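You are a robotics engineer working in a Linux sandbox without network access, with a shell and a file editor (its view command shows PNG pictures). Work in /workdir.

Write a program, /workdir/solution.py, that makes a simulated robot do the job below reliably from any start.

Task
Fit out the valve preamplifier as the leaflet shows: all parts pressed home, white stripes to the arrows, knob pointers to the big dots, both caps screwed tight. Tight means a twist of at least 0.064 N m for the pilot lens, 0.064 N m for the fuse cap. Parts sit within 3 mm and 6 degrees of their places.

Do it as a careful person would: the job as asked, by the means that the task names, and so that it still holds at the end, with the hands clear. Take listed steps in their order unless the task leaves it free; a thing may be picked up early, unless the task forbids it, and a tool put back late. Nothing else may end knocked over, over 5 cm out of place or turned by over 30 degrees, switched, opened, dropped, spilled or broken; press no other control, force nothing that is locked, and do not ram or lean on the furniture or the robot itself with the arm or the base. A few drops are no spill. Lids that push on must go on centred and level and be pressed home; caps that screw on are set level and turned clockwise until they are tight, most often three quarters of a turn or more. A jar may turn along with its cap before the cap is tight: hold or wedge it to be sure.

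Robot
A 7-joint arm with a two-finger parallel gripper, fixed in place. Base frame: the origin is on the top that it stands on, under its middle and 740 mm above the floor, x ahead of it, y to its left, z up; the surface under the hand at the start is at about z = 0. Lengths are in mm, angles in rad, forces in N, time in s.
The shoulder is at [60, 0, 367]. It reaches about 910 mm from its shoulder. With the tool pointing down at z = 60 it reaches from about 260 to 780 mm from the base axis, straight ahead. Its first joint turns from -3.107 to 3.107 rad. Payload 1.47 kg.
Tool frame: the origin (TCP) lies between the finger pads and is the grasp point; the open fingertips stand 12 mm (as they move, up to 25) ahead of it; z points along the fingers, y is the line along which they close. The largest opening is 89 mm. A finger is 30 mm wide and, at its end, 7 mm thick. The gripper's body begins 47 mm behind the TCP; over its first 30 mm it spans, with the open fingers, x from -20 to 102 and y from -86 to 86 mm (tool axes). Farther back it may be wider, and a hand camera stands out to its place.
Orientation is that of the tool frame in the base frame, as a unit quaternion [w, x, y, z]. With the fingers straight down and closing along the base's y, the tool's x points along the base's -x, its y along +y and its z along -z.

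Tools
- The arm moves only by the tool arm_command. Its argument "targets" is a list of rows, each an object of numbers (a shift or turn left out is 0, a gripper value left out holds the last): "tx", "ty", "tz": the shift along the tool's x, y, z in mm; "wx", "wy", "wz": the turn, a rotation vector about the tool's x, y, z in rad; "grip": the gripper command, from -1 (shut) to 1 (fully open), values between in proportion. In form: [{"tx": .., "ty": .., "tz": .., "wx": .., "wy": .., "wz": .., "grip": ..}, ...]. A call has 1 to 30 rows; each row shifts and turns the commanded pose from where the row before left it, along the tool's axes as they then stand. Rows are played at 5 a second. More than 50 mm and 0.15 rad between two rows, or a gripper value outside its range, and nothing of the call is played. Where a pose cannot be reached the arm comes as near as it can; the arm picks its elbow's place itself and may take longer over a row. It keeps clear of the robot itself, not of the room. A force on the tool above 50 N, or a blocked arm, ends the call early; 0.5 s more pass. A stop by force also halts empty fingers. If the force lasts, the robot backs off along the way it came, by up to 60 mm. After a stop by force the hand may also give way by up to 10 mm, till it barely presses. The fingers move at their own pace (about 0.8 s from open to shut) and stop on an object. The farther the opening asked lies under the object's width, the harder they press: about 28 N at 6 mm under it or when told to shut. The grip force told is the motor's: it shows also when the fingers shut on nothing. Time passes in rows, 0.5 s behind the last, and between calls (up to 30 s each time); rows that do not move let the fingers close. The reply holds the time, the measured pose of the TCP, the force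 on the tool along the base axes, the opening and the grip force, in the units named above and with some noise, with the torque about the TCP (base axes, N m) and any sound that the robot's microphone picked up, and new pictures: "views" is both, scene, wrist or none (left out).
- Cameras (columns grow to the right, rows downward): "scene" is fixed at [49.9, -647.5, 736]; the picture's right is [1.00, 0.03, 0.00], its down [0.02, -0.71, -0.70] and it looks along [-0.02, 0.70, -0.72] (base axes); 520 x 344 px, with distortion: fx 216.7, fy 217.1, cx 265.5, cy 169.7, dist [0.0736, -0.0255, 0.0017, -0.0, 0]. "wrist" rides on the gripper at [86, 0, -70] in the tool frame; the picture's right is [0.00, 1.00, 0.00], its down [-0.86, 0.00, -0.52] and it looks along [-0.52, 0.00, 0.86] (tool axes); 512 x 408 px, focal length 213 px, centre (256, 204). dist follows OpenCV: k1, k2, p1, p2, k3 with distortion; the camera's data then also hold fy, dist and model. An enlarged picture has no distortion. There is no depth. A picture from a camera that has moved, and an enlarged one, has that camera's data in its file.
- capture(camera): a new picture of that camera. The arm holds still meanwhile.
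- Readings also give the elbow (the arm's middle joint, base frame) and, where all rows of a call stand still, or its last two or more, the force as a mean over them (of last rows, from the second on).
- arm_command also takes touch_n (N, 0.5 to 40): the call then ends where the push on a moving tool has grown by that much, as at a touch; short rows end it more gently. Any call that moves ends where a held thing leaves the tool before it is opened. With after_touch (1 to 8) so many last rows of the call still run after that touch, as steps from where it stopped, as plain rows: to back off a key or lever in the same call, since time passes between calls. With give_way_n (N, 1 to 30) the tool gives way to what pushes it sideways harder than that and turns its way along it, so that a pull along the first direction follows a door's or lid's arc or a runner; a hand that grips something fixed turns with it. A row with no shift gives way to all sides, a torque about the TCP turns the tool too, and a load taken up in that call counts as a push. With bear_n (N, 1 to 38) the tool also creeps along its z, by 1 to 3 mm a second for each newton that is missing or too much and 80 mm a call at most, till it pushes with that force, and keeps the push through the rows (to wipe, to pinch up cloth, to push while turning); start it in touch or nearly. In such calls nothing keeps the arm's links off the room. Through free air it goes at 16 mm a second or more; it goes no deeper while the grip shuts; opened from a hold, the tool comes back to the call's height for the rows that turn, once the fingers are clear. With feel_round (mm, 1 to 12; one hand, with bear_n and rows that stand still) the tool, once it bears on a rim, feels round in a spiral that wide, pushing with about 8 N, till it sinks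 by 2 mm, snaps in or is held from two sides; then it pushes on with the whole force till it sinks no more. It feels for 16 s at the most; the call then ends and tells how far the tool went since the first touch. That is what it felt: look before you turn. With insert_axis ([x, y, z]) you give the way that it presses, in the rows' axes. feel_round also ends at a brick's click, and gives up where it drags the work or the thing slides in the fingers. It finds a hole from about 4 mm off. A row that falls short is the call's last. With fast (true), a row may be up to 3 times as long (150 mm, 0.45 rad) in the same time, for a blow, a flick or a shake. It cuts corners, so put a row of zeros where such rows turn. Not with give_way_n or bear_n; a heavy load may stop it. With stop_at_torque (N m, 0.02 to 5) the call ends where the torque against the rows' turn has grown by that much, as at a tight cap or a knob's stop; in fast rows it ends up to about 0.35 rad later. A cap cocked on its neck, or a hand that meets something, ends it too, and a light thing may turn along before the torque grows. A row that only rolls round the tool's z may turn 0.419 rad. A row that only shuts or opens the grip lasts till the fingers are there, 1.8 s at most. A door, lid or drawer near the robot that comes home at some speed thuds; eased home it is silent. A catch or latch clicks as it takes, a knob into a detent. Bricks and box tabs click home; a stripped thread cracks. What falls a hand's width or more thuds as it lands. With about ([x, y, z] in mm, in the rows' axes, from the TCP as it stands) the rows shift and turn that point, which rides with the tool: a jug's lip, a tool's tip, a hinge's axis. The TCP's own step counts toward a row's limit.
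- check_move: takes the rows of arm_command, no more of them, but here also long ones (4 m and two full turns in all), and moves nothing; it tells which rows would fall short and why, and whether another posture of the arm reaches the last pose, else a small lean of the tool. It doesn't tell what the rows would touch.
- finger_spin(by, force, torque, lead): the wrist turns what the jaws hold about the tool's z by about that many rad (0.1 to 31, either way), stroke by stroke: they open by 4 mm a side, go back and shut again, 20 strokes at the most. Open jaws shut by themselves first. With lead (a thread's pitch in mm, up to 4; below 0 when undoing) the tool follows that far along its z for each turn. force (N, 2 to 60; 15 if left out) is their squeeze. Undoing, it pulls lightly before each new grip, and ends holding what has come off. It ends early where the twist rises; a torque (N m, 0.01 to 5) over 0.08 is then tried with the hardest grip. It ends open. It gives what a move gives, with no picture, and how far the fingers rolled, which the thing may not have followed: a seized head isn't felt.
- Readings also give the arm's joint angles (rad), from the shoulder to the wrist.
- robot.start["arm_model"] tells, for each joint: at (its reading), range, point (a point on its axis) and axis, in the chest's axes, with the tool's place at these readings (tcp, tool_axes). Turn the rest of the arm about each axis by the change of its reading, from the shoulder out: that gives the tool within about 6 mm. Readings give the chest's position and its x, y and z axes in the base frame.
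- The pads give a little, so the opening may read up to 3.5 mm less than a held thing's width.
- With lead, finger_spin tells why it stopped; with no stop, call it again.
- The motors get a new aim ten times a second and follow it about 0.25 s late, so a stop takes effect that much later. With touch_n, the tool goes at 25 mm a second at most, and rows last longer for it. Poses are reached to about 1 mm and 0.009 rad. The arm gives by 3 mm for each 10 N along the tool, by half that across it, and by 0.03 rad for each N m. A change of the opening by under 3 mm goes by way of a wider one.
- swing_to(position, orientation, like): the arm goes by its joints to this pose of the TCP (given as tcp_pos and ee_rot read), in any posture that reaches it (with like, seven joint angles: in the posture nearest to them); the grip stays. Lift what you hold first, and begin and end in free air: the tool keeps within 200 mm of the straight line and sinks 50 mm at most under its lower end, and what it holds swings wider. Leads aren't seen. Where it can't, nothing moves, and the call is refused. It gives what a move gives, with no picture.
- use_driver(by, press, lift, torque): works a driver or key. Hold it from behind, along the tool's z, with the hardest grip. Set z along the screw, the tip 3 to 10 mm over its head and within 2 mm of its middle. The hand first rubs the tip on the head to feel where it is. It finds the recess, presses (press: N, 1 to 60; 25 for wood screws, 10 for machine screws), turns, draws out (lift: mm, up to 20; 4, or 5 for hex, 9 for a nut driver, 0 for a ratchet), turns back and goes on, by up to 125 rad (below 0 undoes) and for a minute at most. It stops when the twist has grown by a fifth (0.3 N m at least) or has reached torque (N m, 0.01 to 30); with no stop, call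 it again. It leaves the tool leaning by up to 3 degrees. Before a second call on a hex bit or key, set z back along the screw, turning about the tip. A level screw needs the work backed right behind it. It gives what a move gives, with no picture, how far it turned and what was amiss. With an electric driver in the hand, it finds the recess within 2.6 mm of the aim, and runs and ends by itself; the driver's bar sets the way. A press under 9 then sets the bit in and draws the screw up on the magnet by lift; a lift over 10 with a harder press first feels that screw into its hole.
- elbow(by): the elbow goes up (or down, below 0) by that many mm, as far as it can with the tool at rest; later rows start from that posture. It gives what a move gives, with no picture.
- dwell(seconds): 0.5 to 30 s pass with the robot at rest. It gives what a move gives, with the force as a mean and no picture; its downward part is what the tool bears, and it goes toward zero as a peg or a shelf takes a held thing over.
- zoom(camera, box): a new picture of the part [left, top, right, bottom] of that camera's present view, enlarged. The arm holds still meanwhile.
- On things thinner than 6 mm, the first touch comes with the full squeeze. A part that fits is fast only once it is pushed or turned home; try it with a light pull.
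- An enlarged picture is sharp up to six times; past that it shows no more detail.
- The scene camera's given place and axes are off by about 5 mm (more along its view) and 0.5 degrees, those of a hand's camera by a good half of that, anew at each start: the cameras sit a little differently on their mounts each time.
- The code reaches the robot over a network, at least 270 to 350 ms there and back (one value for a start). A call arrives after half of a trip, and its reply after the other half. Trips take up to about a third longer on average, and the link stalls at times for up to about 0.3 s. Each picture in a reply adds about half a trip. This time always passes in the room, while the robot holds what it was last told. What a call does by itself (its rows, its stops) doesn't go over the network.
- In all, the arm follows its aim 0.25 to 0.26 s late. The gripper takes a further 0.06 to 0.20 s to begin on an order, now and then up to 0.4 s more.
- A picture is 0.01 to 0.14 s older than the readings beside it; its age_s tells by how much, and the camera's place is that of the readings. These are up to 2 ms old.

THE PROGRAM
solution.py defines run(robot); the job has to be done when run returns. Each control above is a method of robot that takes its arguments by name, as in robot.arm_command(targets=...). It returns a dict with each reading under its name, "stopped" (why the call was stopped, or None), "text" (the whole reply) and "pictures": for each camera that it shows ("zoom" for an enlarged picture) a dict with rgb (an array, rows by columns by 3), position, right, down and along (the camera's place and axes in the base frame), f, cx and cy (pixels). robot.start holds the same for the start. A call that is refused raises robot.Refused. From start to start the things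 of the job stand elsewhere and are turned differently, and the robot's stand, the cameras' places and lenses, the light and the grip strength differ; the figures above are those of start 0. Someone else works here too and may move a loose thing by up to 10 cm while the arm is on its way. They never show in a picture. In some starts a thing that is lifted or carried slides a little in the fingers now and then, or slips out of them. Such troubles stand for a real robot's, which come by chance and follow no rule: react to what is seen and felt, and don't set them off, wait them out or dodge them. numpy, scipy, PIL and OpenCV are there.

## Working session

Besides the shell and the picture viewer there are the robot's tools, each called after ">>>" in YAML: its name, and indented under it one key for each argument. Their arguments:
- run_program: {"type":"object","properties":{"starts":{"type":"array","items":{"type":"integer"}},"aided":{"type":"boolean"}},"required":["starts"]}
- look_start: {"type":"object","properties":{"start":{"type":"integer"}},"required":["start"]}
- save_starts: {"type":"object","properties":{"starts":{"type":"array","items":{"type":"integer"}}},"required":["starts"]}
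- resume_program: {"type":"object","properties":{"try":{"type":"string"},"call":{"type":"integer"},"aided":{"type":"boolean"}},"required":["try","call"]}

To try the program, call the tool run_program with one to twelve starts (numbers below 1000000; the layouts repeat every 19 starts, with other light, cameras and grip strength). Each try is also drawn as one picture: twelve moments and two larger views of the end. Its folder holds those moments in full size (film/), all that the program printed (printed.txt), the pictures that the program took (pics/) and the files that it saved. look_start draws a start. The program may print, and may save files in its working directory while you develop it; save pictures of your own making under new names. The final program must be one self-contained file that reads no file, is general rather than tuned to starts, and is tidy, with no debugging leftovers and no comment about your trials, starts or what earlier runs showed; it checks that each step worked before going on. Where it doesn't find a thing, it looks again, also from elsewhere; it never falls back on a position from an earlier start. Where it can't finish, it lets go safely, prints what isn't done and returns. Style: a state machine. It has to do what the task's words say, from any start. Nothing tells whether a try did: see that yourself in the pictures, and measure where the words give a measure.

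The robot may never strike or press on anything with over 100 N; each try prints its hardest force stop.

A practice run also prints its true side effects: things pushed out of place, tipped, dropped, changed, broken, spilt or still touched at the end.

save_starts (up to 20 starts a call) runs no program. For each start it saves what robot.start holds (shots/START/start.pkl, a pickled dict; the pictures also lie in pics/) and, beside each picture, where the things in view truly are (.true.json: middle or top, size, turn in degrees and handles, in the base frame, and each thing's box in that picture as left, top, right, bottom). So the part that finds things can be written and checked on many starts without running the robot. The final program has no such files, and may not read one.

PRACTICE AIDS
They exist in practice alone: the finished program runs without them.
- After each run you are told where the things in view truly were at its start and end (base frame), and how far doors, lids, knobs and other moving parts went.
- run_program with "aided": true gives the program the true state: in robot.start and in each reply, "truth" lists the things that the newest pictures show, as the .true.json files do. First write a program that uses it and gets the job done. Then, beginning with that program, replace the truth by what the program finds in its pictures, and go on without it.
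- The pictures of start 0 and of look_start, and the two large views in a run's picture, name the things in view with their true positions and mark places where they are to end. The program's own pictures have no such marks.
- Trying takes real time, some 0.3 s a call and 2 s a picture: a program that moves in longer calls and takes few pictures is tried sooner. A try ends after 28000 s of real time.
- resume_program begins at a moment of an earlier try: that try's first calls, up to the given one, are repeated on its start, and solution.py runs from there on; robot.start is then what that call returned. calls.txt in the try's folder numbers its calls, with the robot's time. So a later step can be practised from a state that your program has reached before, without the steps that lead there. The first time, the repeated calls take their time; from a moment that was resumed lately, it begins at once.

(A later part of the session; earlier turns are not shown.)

>>> run_program:
  starts: [74,93,66,85,69,88,68,87,82,73]
  aided: true

```text
start 74: the program ran to its end; ended at 257 s after 139 calls; force stops 0; side effects: none; picture: runs/025_start74/film.png
truly, at the start (base frame, mm): preamplifier chassis middle [138.0, 377.0, 56.0], turned 13.0 degrees; short glass valve middle [403.0, 704.0, 39.0], turned 67.0 degrees; short glass valve middle [77.0, 561.0, 39.0], turned -102.0 degrees; short glass valve middle [341.0, 567.0, 24.0], turned -160.0 degrees; tall glass valve middle [445.0, 469.0, 19.0], turned -150.0 degrees; tall glass valve middle [267.0, 560.0, 18.0], turned -90.0 degrees; rectifier glass valve middle [483.0, 681.0, 47.0], turned 107.0 degrees; input transformer middle [404.0, 609.0, 35.0], turned -11.0 degrees; output transformer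 middle [367.0, 479.0, 35.0], turned 102.0 degrees; valve shield middle [434.0, 257.0, 43.0], turned -56.0 degrees; valve shield middle [384.0, 130.0, 43.0], turned -144.0 degrees; valve shield middle [275.0, 72.0, 43.0], turned -143.0 degrees; pointer knob middle [360.0, -25.0, 10.0], turned 173.0 degrees; pointer knob middle [288.0, -20.0, 10.0], turned -51.0 degrees; pointer knob middle [469.0, 121.0, 10.0], turned 135.0 degrees; pointer knob middle [532.0, 90.0, 10.0], turned -8.0 degrees
truly, at the end (base frame, mm): preamplifier chassis middle [138.0, 374.0, 56.0], turned 14.0 degrees; short glass valve middle [403.0, 704.0, 39.0], turned 67.0 degrees; short glass valve middle [77.0, 561.0, 39.0], turned -102.0 degrees; short glass valve middle [341.0, 567.0, 24.0], turned -160.0 degrees; tall glass valve middle [445.0, 469.0, 19.0], turned -150.0 degrees; tall glass valve middle [267.0, 560.0, 18.0], turned -90.0 degrees; rectifier glass valve middle [483.0, 681.0, 47.0], turned 107.0 degrees; input transformer middle [404.0, 609.0, 35.0], turned -11.0 degrees; output transformer middle [367.0, 479.0, 35.0], turned 102.0 degrees; valve shield middle [434.0, 257.0, 43.0], turned -56.0 degrees; valve shield middle [384.0, 130.0, 43.0], turned -144.0 degrees; valve shield middle [275.0, 72.0, 43.0], turned -143.0 degrees; pointer knob middle [360.0, -25.0, 10.0], turned 173.0 degrees; pointer knob middle [288.0, -20.0, 10.0], turned -51.0 degrees; pointer knob middle [469.0, 121.0, 10.0], turned 135.0 degrees; pointer knob middle [532.0, 90.0, 10.0], turned -8.0 degrees
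fitted 1 t 256.5 cpu 100 MB 230

start 93: the program ran to its end; ended at 299 s after 147 calls; force stops 0; side effects: none; picture: runs/025_start93/film.png
truly, at the start (base frame, mm): preamplifier chassis middle [138.0, 377.0, 56.0], turned 13.0 degrees; cartridge fuse middle [186.0, 191.0, 16.0], turned 71.0 degrees; short glass valve middle [403.0, 704.0, 39.0], turned 67.0 degrees; short glass valve middle [77.0, 561.0, 39.0], turned -102.0 degrees; short glass valve middle [341.0, 567.0, 24.0], turned -160.0 degrees; tall glass valve middle [445.0, 469.0, 19.0], turned -150.0 degrees; tall glass valve middle [267.0, 560.0, 18.0], turned -90.0 degrees; rectifier glass valve middle [483.0, 681.0, 47.0], turned 107.0 degrees; input transformer middle [404.0, 609.0, 35.0], turned -11.0 degrees; output transformer middle [367.0, 479.0, 35.0], turned 102.0 degrees; valve shield middle [434.0, 257.0, 43.0], turned -56.0 degrees; valve shield middle [384.0, 130.0, 43.0], turned -144.0 degrees; valve shield middle [275.0, 72.0, 43.0], turned -143.0 degrees; pointer knob middle [360.0, -25.0, 10.0], turned 173.0 degrees; pointer knob middle [288.0, -20.0, 10.0], turned -51.0 degrees; pointer knob middle [469.0, 121.0, 10.0], turned 135.0 degrees
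truly, at the end (base frame, mm): preamplifier chassis middle [138.0, 377.0, 56.0], turned 13.0 degrees; cartridge fuse middle [186.0, 191.0, 16.0], turned 71.0 degrees; short glass valve middle [403.0, 704.0, 39.0], turned 67.0 degrees; short glass valve middle [77.0, 561.0, 39.0], turned -102.0 degrees; short glass valve middle [341.0, 567.0, 24.0], turned -160.0 degrees; tall glass valve middle [445.0, 469.0, 19.0], turned -150.0 degrees; tall glass valve middle [267.0, 560.0, 18.0], turned -90.0 degrees; rectifier glass valve middle [483.0, 681.0, 47.0], turned 107.0 degrees; input transformer middle [404.0, 609.0, 35.0], turned -11.0 degrees; output transformer middle [367.0, 479.0, 35.0], turned 102.0 degrees; valve shield middle [434.0, 257.0, 43.0], turned -56.0 degrees; valve shield middle [384.0, 130.0, 43.0], turned -144.0 degrees; valve shield middle [275.0, 72.0, 43.0], turned -143.0 degrees; pointer knob middle [360.0, -25.0, 10.0], turned 173.0 degrees; pointer knob middle [288.0, -20.0, 10.0], turned -51.0 degrees; pointer knob middle [469.0, 121.0, 10.0], turned 135.0 degrees
fitted 1 t 299.3 cpu 105 MB 226

start 66: the program ran to its end; ended at 1090 s after 683 calls; force stops 0; side effects: none; picture: runs/025_start66/film.png
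truly, at the start (base frame, mm): preamplifier chassis middle [335.0, -208.0, 56.0], turned 180.0 degrees; short glass valve middle [693.0, -393.0, 39.0], turned 62.0 degrees; short glass valve middle [635.0, -360.0, 39.0], turned -106.0 degrees; short glass valve middle [450.0, -379.0, 39.0], turned -121.0 degrees; tall glass valve middle [737.0, -292.0, 19.0], turned -4.0 degrees; tall glass valve middle [580.0, -395.0, 19.0], turned 0.0 degrees; rectifier glass valve middle [377.0, -371.0, 47.0], turned 154.0 degrees; input transformer middle [590.0, -12.0, 35.0], turned -50.0 degrees; output transformer middle [484.0, -34.0, 35.0], turned -91.0 degrees; valve shield middle [211.0, -39.0, 43.0], turned -79.0 degrees; valve shield middle [197.0, -376.0, 43.0], turned 32.0 degrees; valve shield middle [44.0, -317.0, 43.0], turned 83.0 degrees; pointer knob middle [-76.0, -489.0, 10.0], turned 153.0 degrees; pointer knob middle [338.0, -61.0, 10.0], turned -159.0 degrees; pointer knob middle [64.0, -258.0, 10.0], turned 101.0 degrees; pointer knob middle [135.0, -189.0, 10.0], turned -82.0 degrees
truly, at the end (base frame, mm): preamplifier chassis middle [335.0, -208.0, 56.0], turned 180.0 degrees; cartridge fuse middle [61.0, -196.0, 16.0], turned -37.0 degrees; short glass valve middle [693.0, -393.0, 39.0], turned 62.0 degrees; short glass valve middle [635.0, -360.0, 39.0], turned -106.0 degrees; short glass valve middle [450.0, -379.0, 39.0], turned -121.0 degrees; tall glass valve middle [737.0, -292.0, 19.0], turned -4.0 degrees; tall glass valve middle [580.0, -395.0, 19.0], turned 0.0 degrees; rectifier glass valve middle [377.0, -371.0, 47.0], turned 154.0 degrees; input transformer middle [590.0, -12.0, 35.0], turned -50.0 degrees; output transformer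 middle [484.0, -34.0, 35.0], turned -91.0 degrees; valve shield middle [211.0, -39.0, 43.0], turned -79.0 degrees; valve shield middle [197.0, -376.0, 43.0], turned 32.0 degrees; valve shield middle [44.0, -317.0, 43.0], turned 83.0 degrees; pointer knob middle [-76.0, -489.0, 10.0], turned 153.0 degrees; pointer knob middle [338.0, -61.0, 10.0], turned -159.0 degrees; pointer knob middle [64.0, -258.0, 10.0], turned 101.0 degrees
fitted 0 t 1089.4 cpu 223 MB 227

start 85: the program ran to its end; ended at 1370 s after 644 calls; force stops 0; side effects: none; picture: runs/025_start85/film.png
truly, at the start (base frame, mm): preamplifier chassis middle [335.0, -208.0, 56.0], turned 180.0 degrees; short glass valve middle [693.0, -393.0, 39.0], turned 62.0 degrees; short glass valve middle [635.0, -360.0, 39.0], turned -106.0 degrees; short glass valve middle [450.0, -379.0, 39.0], turned -121.0 degrees; tall glass valve middle [737.0, -292.0, 19.0], turned -4.0 degrees; tall glass valve middle [580.0, -395.0, 19.0], turned 0.0 degrees; rectifier glass valve middle [377.0, -371.0, 47.0], turned 154.0 degrees; input transformer middle [590.0, -12.0, 35.0], turned -50.0 degrees; output transformer middle [484.0, -34.0, 35.0], turned -91.0 degrees; valve shield middle [211.0, -39.0, 43.0], turned -79.0 degrees; valve shield middle [197.0, -376.0, 43.0], turned 32.0 degrees; valve shield middle [44.0, -317.0, 43.0], turned 83.0 degrees; pointer knob middle [-76.0, -489.0, 10.0], turned 153.0 degrees; pointer knob middle [338.0, -61.0, 10.0], turned -159.0 degrees; pointer knob middle [64.0, -258.0, 10.0], turned 101.0 degrees; pointer knob middle [135.0, -189.0, 10.0], turned -82.0 degrees
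truly, at the end (base frame, mm): preamplifier chassis middle [335.0, -208.0, 56.0], turned 180.0 degrees; short glass valve middle [693.0, -393.0, 39.0], turned 62.0 degrees; short glass valve middle [635.0, -360.0, 39.0], turned -106.0 degrees; short glass valve middle [450.0, -379.0, 39.0], turned -121.0 degrees; tall glass valve middle [737.0, -292.0, 19.0], turned -4.0 degrees; tall glass valve middle [580.0, -395.0, 19.0], turned 0.0 degrees; rectifier glass valve middle [377.0, -371.0, 47.0], turned 154.0 degrees; input transformer middle [590.0, -12.0, 35.0], turned -50.0 degrees; output transformer middle [484.0, -34.0, 35.0], turned -91.0 degrees; valve shield middle [211.0, -39.0, 43.0], turned -79.0 degrees; valve shield middle [197.0, -376.0, 43.0], turned 32.0 degrees; valve shield middle [44.0, -317.0, 43.0], turned 83.0 degrees; pointer knob middle [-76.0, -489.0, 10.0], turned 153.0 degrees; pointer knob middle [338.0, -61.0, 10.0], turned -159.0 degrees; pointer knob middle [64.0, -258.0, 10.0], turned 101.0 degrees; pointer knob middle [135.0, -189.0, 10.0], turned -82.0 degrees
fitted 0 t 1369.9 cpu 541 MB 222

start 69: the program ran to its end; ended at 1317 s after 631 calls; force stops 0; side effects: none; picture: runs/025_start69/film.png
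truly, at the start (base frame, mm): preamplifier chassis middle [275.0, 190.0, 56.0], turned -90.0 degrees; short glass valve middle [72.0, 346.0, 39.0], turned 28.0 degrees; short glass valve middle [112.0, 614.0, 39.0], turned 40.0 degrees; short glass valve middle [420.0, 590.0, 39.0], turned -84.0 degrees; tall glass valve middle [194.0, 635.0, 21.0], turned 24.0 degrees; tall glass valve middle [150.0, 398.0, 19.0], turned 5.0 degrees; rectifier glass valve middle [413.0, 482.0, 47.0], turned -63.0 degrees; input transformer middle [431.0, 331.0, 35.0], turned 70.0 degrees; output transformer middle [503.0, 448.0, 35.0], turned 148.0 degrees; valve shield middle [322.0, -46.0, 43.0], turned -164.0 degrees; valve shield middle [423.0, 224.0, 43.0], turned 71.0 degrees; valve shield middle [379.0, -189.0, 43.0], turned 113.0 degrees; pointer knob middle [414.0, 41.0, 10.0], turned -76.0 degrees; pointer knob middle [427.0, -40.0, 10.0], turned -175.0 degrees; pointer knob middle [390.0, -100.0, 10.0], turned 94.0 degrees; pointer knob middle [211.0, -204.0, 10.0], turned 32.0 degrees
truly, at the end (base frame, mm): preamplifier chassis middle [275.0, 190.0, 56.0], turned -90.0 degrees; short glass valve middle [72.0, 346.0, 39.0], turned 28.0 degrees; short glass valve middle [112.0, 614.0, 39.0], turned 40.0 degrees; short glass valve middle [420.0, 590.0, 39.0], turned -84.0 degrees; tall glass valve middle [194.0, 635.0, 21.0], turned 24.0 degrees; tall glass valve middle [150.0, 398.0, 19.0], turned 5.0 degrees; rectifier glass valve middle [413.0, 482.0, 47.0], turned -63.0 degrees; input transformer middle [431.0, 331.0, 35.0], turned 70.0 degrees; output transformer middle [503.0, 448.0, 35.0], turned 148.0 degrees; valve shield middle [322.0, -46.0, 43.0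], turned -164.0 degrees; valve shield middle [423.0, 224.0, 43.0], turned 71.0 degrees; valve shield middle [379.0, -189.0, 43.0], turned 113.0 degrees; pointer knob middle [414.0, 41.0, 10.0], turned -76.0 degrees; pointer knob middle [427.0, -40.0, 10.0], turned -175.0 degrees; pointer knob middle [390.0, -100.0, 10.0], turned 94.0 degrees; pointer knob middle [211.0, -204.0, 10.0], turned 32.0 degrees
fitted 0 t 1316.5 cpu 561 MB 232

start 88: the program ran to its end; ended at 1320 s after 621 calls; force stops 0; side effects: none; picture: runs/025_start88/film.png
truly, at the start (base frame, mm): preamplifier chassis middle [275.0, 190.0, 56.0], turned -90.0 degrees; short glass valve middle [72.0, 346.0, 39.0], turned 28.0 degrees; short glass valve middle [112.0, 614.0, 39.0], turned 40.0 degrees; short glass valve middle [420.0, 590.0, 39.0], turned -84.0 degrees; tall glass valve middle [194.0, 635.0, 21.0], turned 24.0 degrees; tall glass valve middle [150.0, 398.0, 19.0], turned 5.0 degrees; rectifier glass valve middle [413.0, 482.0, 47.0], turned -63.0 degrees; input transformer middle [431.0, 331.0, 35.0], turned 70.0 degrees; output transformer middle [503.0, 448.0, 35.0], turned 148.0 degrees; valve shield middle [322.0, -46.0, 43.0], turned -164.0 degrees; valve shield middle [423.0, 224.0, 43.0], turned 71.0 degrees; valve shield middle [379.0, -189.0, 43.0], turned 113.0 degrees; pointer knob middle [414.0, 41.0, 10.0], turned -76.0 degrees; pointer knob middle [427.0, -40.0, 10.0], turned -175.0 degrees; pointer knob middle [390.0, -100.0, 10.0], turned 94.0 degrees; pointer knob middle [211.0, -204.0, 10.0], turned 32.0 degrees
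truly, at the end (base frame, mm): preamplifier chassis middle [275.0, 190.0, 56.0], turned -90.0 degrees; cartridge fuse middle [174.0, -61.0, 16.0], turned 116.0 degrees; short glass valve middle [72.0, 346.0, 39.0], turned 28.0 degrees; short glass valve middle [112.0, 614.0, 39.0], turned 40.0 degrees; short glass valve middle [420.0, 590.0, 39.0], turned -84.0 degrees; tall glass valve middle [194.0, 635.0, 21.0], turned 24.0 degrees; tall glass valve middle [150.0, 398.0, 19.0], turned 5.0 degrees; rectifier glass valve middle [413.0, 482.0, 47.0], turned -63.0 degrees; input transformer middle [431.0, 331.0, 35.0], turned 70.0 degrees; output transformer middle [503.0, 448.0, 35.0], turned 148.0 degrees; valve shield middle [322.0, -46.0, 43.0], turned -164.0 degrees; valve shield middle [423.0, 224.0, 43.0], turned 71.0 degrees; valve shield middle [379.0, -189.0, 43.0], turned 113.0 degrees; pointer knob middle [414.0, 41.0, 10.0], turned -76.0 degrees; pointer knob middle [427.0, -40.0, 10.0], turned -175.0 degrees; pointer knob middle [390.0, -100.0, 10.0], turned 94.0 degrees
fitted 0 t 1320.2 cpu 611 MB 232

start 68: the program ran to its end; ended at 1099 s after 596 calls; force stops 0; side effects: none; picture: runs/025_start68/film.png
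truly, at the start (base frame, mm): preamplifier chassis middle [258.0, 298.0, 56.0], turned -93.0 degrees; short glass valve middle [-4.0, 377.0, 39.0], turned 32.0 degrees; short glass valve middle [88.0, 667.0, 39.0], turned 171.0 degrees; short glass valve middle [456.0, 649.0, 39.0], turned 112.0 degrees; tall glass valve middle [338.0, 635.0, 59.0], turned -110.0 degrees; tall glass valve middle [111.0, 514.0, 18.0], turned -76.0 degrees; rectifier glass valve middle [438.0, 447.0, 47.0], turned -152.0 degrees; input transformer middle [23.0, 599.0, 35.0], turned -23.0 degrees; output transformer middle [509.0, 552.0, 35.0], turned -122.0 degrees; valve shield middle [508.0, 14.0, 43.0], turned 172.0 degrees; valve shield middle [437.0, 86.0, 43.0], turned 113.0 degrees; valve shield middle [374.0, -170.0, 43.0], turned 48.0 degrees; pointer knob middle [404.0, 228.0, 10.0], turned 65.0 degrees; pointer knob middle [436.0, 301.0, 10.0], turned -116.0 degrees; pointer knob middle [314.0, 89.0, 10.0], turned 138.0 degrees; pointer knob middle [455.0, -127.0, 10.0], turned -125.0 degrees
truly, at the end (base frame, mm): preamplifier chassis middle [258.0, 298.0, 56.0], turned -93.0 degrees; short glass valve middle [-4.0, 377.0, 39.0], turned 32.0 degrees; short glass valve middle [88.0, 667.0, 39.0], turned 171.0 degrees; short glass valve middle [456.0, 649.0, 39.0], turned 112.0 degrees; tall glass valve middle [338.0, 635.0, 59.0], turned -110.0 degrees; tall glass valve middle [111.0, 514.0, 18.0], turned -76.0 degrees; rectifier glass valve middle [438.0, 447.0, 47.0], turned -152.0 degrees; input transformer middle [23.0, 599.0, 35.0], turned -23.0 degrees; output transformer middle [509.0, 552.0, 35.0], turned -122.0 degrees; valve shield middle [508.0, 14.0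, 43.0], turned 172.0 degrees; valve shield middle [437.0, 86.0, 43.0], turned 113.0 degrees; valve shield middle [374.0, -170.0, 43.0], turned 48.0 degrees; pointer knob middle [404.0, 228.0, 10.0], turned 65.0 degrees; pointer knob middle [436.0, 301.0, 10.0], turned -116.0 degrees; pointer knob middle [314.0, 89.0, 10.0], turned 138.0 degrees; pointer knob middle [455.0, -127.0, 10.0], turned -125.0 degrees
fitted 0 t 1099.0 cpu 380 MB 231

start 87: the program ran to its end; ended at 1228 s after 596 calls; force stops 0; side effects: none; picture: runs/025_start87/film.png
truly, at the start (base frame, mm): preamplifier chassis middle [258.0, 298.0, 56.0], turned -93.0 degrees; short glass valve middle [-4.0, 377.0, 39.0], turned 32.0 degrees; short glass valve middle [88.0, 667.0, 39.0], turned 171.0 degrees; short glass valve middle [456.0, 649.0, 39.0], turned 112.0 degrees; tall glass valve middle [338.0, 635.0, 59.0], turned -110.0 degrees; tall glass valve middle [112.0, 514.0, 18.0], turned -76.0 degrees; rectifier glass valve middle [438.0, 447.0, 47.0], turned -152.0 degrees; input transformer middle [23.0, 599.0, 35.0], turned -23.0 degrees; output transformer middle [509.0, 552.0, 35.0], turned -122.0 degrees; valve shield middle [508.0, 14.0, 43.0], turned 172.0 degrees; valve shield middle [437.0, 85.0, 43.0], turned 113.0 degrees; valve shield middle [373.0, -171.0, 43.0], turned 48.0 degrees; pointer knob middle [404.0, 228.0, 10.0], turned 65.0 degrees; pointer knob middle [436.0, 300.0, 10.0], turned -116.0 degrees; pointer knob middle [314.0, 89.0, 10.0], turned 138.0 degrees; pointer knob middle [455.0, -127.0, 10.0], turned -125.0 degrees
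truly, at the end (base frame, mm): preamplifier chassis middle [258.0, 298.0, 56.0], turned -93.0 degrees; short glass valve middle [-4.0, 377.0, 39.0], turned 32.0 degrees; short glass valve middle [88.0, 667.0, 39.0], turned 171.0 degrees; short glass valve middle [456.0, 649.0, 39.0], turned 112.0 degrees; tall glass valve middle [338.0, 635.0, 59.0], turned -110.0 degrees; tall glass valve middle [112.0, 514.0, 18.0], turned -76.0 degrees; rectifier glass valve middle [438.0, 447.0, 47.0], turned -152.0 degrees; input transformer middle [23.0, 599.0, 35.0], turned -23.0 degrees; output transformer middle [509.0, 552.0, 35.0], turned -122.0 degrees; valve shield middle [508.0, 14.0, 43.0], turned 172.0 degrees; valve shield middle [437.0, 85.0, 43.0], turned 113.0 degrees; valve shield middle [373.0, -171.0, 43.0], turned 48.0 degrees; pointer knob middle [404.0, 228.0, 10.0], turned 65.0 degrees; pointer knob middle [436.0, 300.0, 10.0], turned -116.0 degrees; pointer knob middle [314.0, 89.0, 10.0], turned 138.0 degrees; pointer knob middle [455.0, -127.0, 10.0], turned -125.0 degrees
fitted 0 t 1227.6 cpu 431 MB 234

start 82: the program ran to its end; ended at 635 s after 349 calls; force stops 1, the hardest at 50 N; side effects: none; picture: runs/025_start82/film.png
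truly, at the start (base frame, mm): preamplifier chassis middle [208.0, 288.0, 56.0], turned -3.0 degrees; short glass valve middle [128.0, 435.0, 39.0], turned 152.0 degrees; short glass valve middle [194.0, 690.0, 39.0], turned 56.0 degrees; short glass valve middle [18.0, 617.0, 39.0], turned 60.0 degrees; tall glass valve middle [397.0, 663.0, 19.0], turned -170.0 degrees; tall glass valve middle [370.0, 734.0, 20.0], turned -36.0 degrees; rectifier glass valve middle [275.0, 435.0, 47.0], turned 137.0 degrees; input transformer middle [426.0, 384.0, 35.0], turned -68.0 degrees; output transformer middle [105.0, 548.0, 35.0], turned 132.0 degrees; valve shield middle [389.0, 77.0, 43.0], turned -140.0 degrees; valve shield middle [422.0, 148.0, 43.0], turned 156.0 degrees; valve shield middle [258.0, 126.0, 43.0], turned -26.0 degrees; pointer knob middle [429.0, 291.0, 10.0], turned -84.0 degrees; pointer knob middle [399.0, -55.0, 10.0], turned -154.0 degrees; pointer knob middle [416.0, 220.0, 10.0], turned -80.0 degrees; pointer knob middle [480.0, -65.0, 10.0], turned 179.0 degrees
truly, at the end (base frame, mm): preamplifier chassis middle [197.0, 300.0, 56.0], turned -7.0 degrees; cartridge fuse middle [189.0, 120.0, 16.0], turned 85.0 degrees; short glass valve middle [128.0, 435.0, 39.0], turned 152.0 degrees; short glass valve middle [194.0, 690.0, 39.0], turned 56.0 degrees; short glass valve middle [18.0, 617.0, 39.0], turned 60.0 degrees; tall glass valve middle [397.0, 663.0, 19.0], turned -170.0 degrees; tall glass valve middle [370.0, 734.0, 20.0], turned -36.0 degrees; rectifier glass valve middle [275.0, 435.0, 47.0], turned 137.0 degrees; input transformer middle [426.0, 384.0, 35.0], turned -68.0 degrees; output transformer middle [105.0, 548.0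, 35.0], turned 132.0 degrees; valve shield middle [389.0, 77.0, 43.0], turned -140.0 degrees; valve shield middle [422.0, 148.0, 43.0], turned 156.0 degrees; valve shield middle [258.0, 126.0, 43.0], turned -26.0 degrees; pointer knob middle [429.0, 291.0, 10.0], turned -84.0 degrees; pointer knob middle [399.0, -55.0, 10.0], turned -154.0 degrees; pointer knob middle [416.0, 220.0, 10.0], turned -80.0 degrees
fitted 1 t 635.3 cpu 185 MB 234

start 73: the program ran to its end; ended at 827 s after 491 calls; force stops 0; side effects: none; picture: runs/025_start73/film.png
truly, at the start (base frame, mm): preamplifier chassis middle [470.0, 81.0, 56.0], turned -135.0 degrees; short glass valve middle [423.0, 412.0, 39.0], turned -105.0 degrees; short glass valve middle [641.0, 490.0, 39.0], turned -80.0 degrees; short glass valve middle [423.0, 273.0, 39.0], turned 31.0 degrees; tall glass valve middle [739.0, 180.0, 19.0], turned -35.0 degrees; tall glass valve middle [611.0, 6.0, 19.0], turned -6.0 degrees; rectifier glass valve middle [402.0, 341.0, 47.0], turned -91.0 degrees; input transformer middle [864.0, 186.0, 35.0], turned 156.0 degrees; output transformer middle [702.0, 413.0, 35.0], turned 122.0 degrees; valve shield middle [315.0, -385.0, 43.0], turned 123.0 degrees; valve shield middle [359.0, -150.0, 43.0], turned -129.0 degrees; valve shield middle [134.0, -170.0, 43.0], turned -48.0 degrees; pointer knob middle [370.0, 247.0, 10.0], turned 152.0 degrees; pointer knob middle [262.0, -171.0, 10.0], turned 47.0 degrees; pointer knob middle [452.0, -271.0, 10.0], turned 83.0 degrees; pointer knob middle [200.0, -137.0, 10.0], turned 108.0 degrees
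truly, at the end (base frame, mm): preamplifier chassis middle [465.0, 81.0, 56.0], turned -135.0 degrees; short glass valve middle [423.0, 412.0, 39.0], turned -105.0 degrees; short glass valve middle [423.0, 273.0, 39.0], turned 31.0 degrees; tall glass valve middle [739.0, 180.0, 19.0], turned -35.0 degrees; tall glass valve middle [611.0, 6.0, 19.0], turned -6.0 degrees; rectifier glass valve middle [402.0, 341.0, 47.0], turned -91.0 degrees; input transformer middle [864.0, 186.0, 35.0], turned 156.0 degrees; valve shield middle [315.0, -385.0, 43.0], turned 123.0 degrees; valve shield middle [359.0, -150.0, 43.0], turned -129.0 degrees; valve shield middle [134.0, -170.0, 43.0], turned -48.0 degrees; pointer knob middle [370.0, 247.0, 10.0], turned 152.0 degrees; pointer knob middle [262.0, -171.0, 10.0], turned 47.0 degrees; pointer knob middle [452.0, -271.0, 10.0], turned 83.0 degrees; pointer knob middle [200.0, -137.0, 10.0], turned 108.0 degrees; pilot bulb middle [326.0, 175.0, 14.0], turned -14.0 degrees; pilot lens middle [434.0, -388.0, 16.0], turned -44.0 degrees
fitted 1 t 826.9 cpu 205 MB 231
```

```bash
cd /workdir; ls; ls runs | tail -15; cat tmp/x1.py; cat tmp/dbg.py; wc -l src/*
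```

```text
pics
runs
shots
solution.py
src
start0
tmp
024_start72
024_start73
024_start74
024_start78
024_start82
025_start66
025_start68
025_start69
025_start73
025_start74
025_start82
025_start85
025_start87
025_start88
025_start93

import os
START=int(os.getcwd().split('start')[-1])
ONLY={74:['pilot lens'],93:['pilot lens'],66:['fuse cap'],85:['fuse cap'],69:['fuse cap'],88:['fuse cap'],68:['fuse cap'],87:['fuse cap'],82:['pilot lens'],73:['pilot lens','fuse cap']}[START]
Workplace.open_seats=lambda self:[s for s in SEATS if s not in self.fitted and s.name in ONLY]
hemmed_in_later=lambda place:[]
def own(self):
    arm=self.arm; arm.ease_off(); rolled=0; width=self.plan.width
    a,b=map(float,re.search(r"z of: \[(\S+), (\S+)\]",arm.reply['text']).groups())
    hi=min(a-.25,1.1); lo=max(b+.25,hi-2.2); hi=min(a-.25,lo+2.2); home=Pose(self.put_pose.p,arm.pose.R); print(' range',a,b,lo,hi,arm.joints)
    def at(angle,z): return Pose([*home.p[:2],z],home.R@turn(Z*angle))
    z=arm.pose.p[2]
    for k in range(16):
        if k or lo<-.3:
            arm.grip(width+9); now=heading_of((home.R.T@arm.pose.R)[:,0])
            now=now if k==0 else last
            arm.call('arm_command',targets=arm.rows([at(x,z) for x in np.linspace(now,lo,4)[1:]]))
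            print('  back',(arm.pose.p-home.p).round(1),arm.force,arm.joints,arm.hindrance)
            arm.grip(0); start=lo
        else: start=0
        n=int((hi-start)/(.3 if rolled+hi-start<10.5 else .1))+1; d=(hi-start)/n
        R0=arm.pose.R
        ok=arm.call('arm_command',targets=[dict(wz=d,tz=d*1.5/6.283)]*n,stop_at_torque=0.1)
        got=heading_of((R0.T@arm.pose.R)[:,0]); rolled+=got; last=start+got; z-=got*1.5/6.283
        print('  stroke %.2f %.2f'%(got,rolled),(arm.pose.p-home.p).round(1),arm.force,arm.reply['moment'],arm.width,arm.joints,arm.reply['text'].split('chest axes')[-1][-200:].replace('\n',' '))
        if not ok: break
    arm.call('dwell',seconds=1); print('  dwell',arm.reply['moment'],arm.force)
    self.leave_in_seat()
    return State.CHECK
if START in (74,66,69,68,82,73): Job.on_tighten=own


import pickle,time,traceback
LOG=[]; TRUTH=[None]
np.set_printoptions(suppress=True,legacy='1.25')
def plain(o):
    if isinstance(o,dict): return {k:plain(v) for k,v in o.items()}
    if isinstance(o,(list,tuple)): return [plain(v) for v in o]
    if isinstance(o,(Pose,Part,Picture,Lens)): return dict(plain(o.__dict__),cls=type(o).__name__)
    return o
def world_of(w):
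    return dict(chassis=w.chassis.pose,rack=w.rack and w.rack.pose,stand=w.stand and w.stand.pose,leaflet=w.leaflet,guesses=list(w.guesses),bare=w.bare,bench=w.bench,fitted=[SEATS.index(s) for s in w.fitted])
def off_truth(part):
    T=[t for t in TRUTH[0] or [] if 'centre' in t and abs(max(t['size'])-max(part.shape.height,2*part.shape.radius))<2.6]
    if not T: return ''
    t=min(T,key=lambda t:norm(t['centre']-part.middle)); yaw=heading_of(part.pose.R[:,0])/DEG+(-90 if 'knob' in part.kind else 90)
    return 'TRUE%s tilt %d/%d'%((t['centre']-part.middle).round(1),t.get('tilt',-1),round(angle_between(part.axis,Z)/DEG))+(' yaw %.1f'%((t['yaw']-yaw+180)%360-180) if part.shape.mark and part.stands else '')
_out=None; _print=print
def print(*a,**k):
    global _out
    if _out is None: _out=open('debug.txt','w')
    _print(*a,file=_out,**k); _out.flush()
    if LOG:
        with open('log.pk','ab') as f:
            while LOG: pickle.dump(plain(LOG.pop(0)),f)
class Watched:
    def __init__(s,robot): s.robot=robot; s.start=robot.start; s.Refused=robot.Refused; s.t0=time.time(); s.n=0; s.text=open('texts.txt','w')
    def __getattr__(s,name):
        def f(**k):
            s.n+=1
            if time.time()-s.t0>3900: raise RuntimeError('watchdog')
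            r=getattr(s.robot,name)(**k)
            if r.get('truth') is not None: TRUTH[0]=r['truth']
            t=r['text']; extra=[l for l in t.split('\n') if not l.startswith(('t:','tcp_pos','ee_rot','ft_force','moment','width','grip_force','joint angles','elbow','chest','mean force'))]
            s.text.write('%d %s %s %s %s %s %s | %s\n'%(s.n,name,r.get('t'),r.get('tcp_pos'),r.get('ft_force'),r.get('width'),r.get('joint angles'),' '.join(extra)[:400])); s.text.flush()
            return r
        return f
def run(robot):
    job=Job(Watched(robot))
    try: job.run()
    except Exception:
        print(traceback.format_exc()); _print(traceback.format_exc()[-300:])
    _print('fitted',len(job.place.fitted),'t',job.arm.reply['t'],'cpu %.0f'%time.process_time(),'MB',__import__('resource').getrusage(0).ru_maxrss//1024)
   130 src/00_head.py
   195 src/10_arm.py
   135 src/15_solids.py
   201 src/20_vision.py
   211 src/25_fixtures.py
   143 src/30_parts.py
   180 src/35_finding.py
   167 src/45_workplace.py
   212 src/50_grips.py
    78 src/55_pushes.py
   171 src/60_pilot.py
   185 src/65_eye.py
   413 src/70_job.py
  2421 total
```

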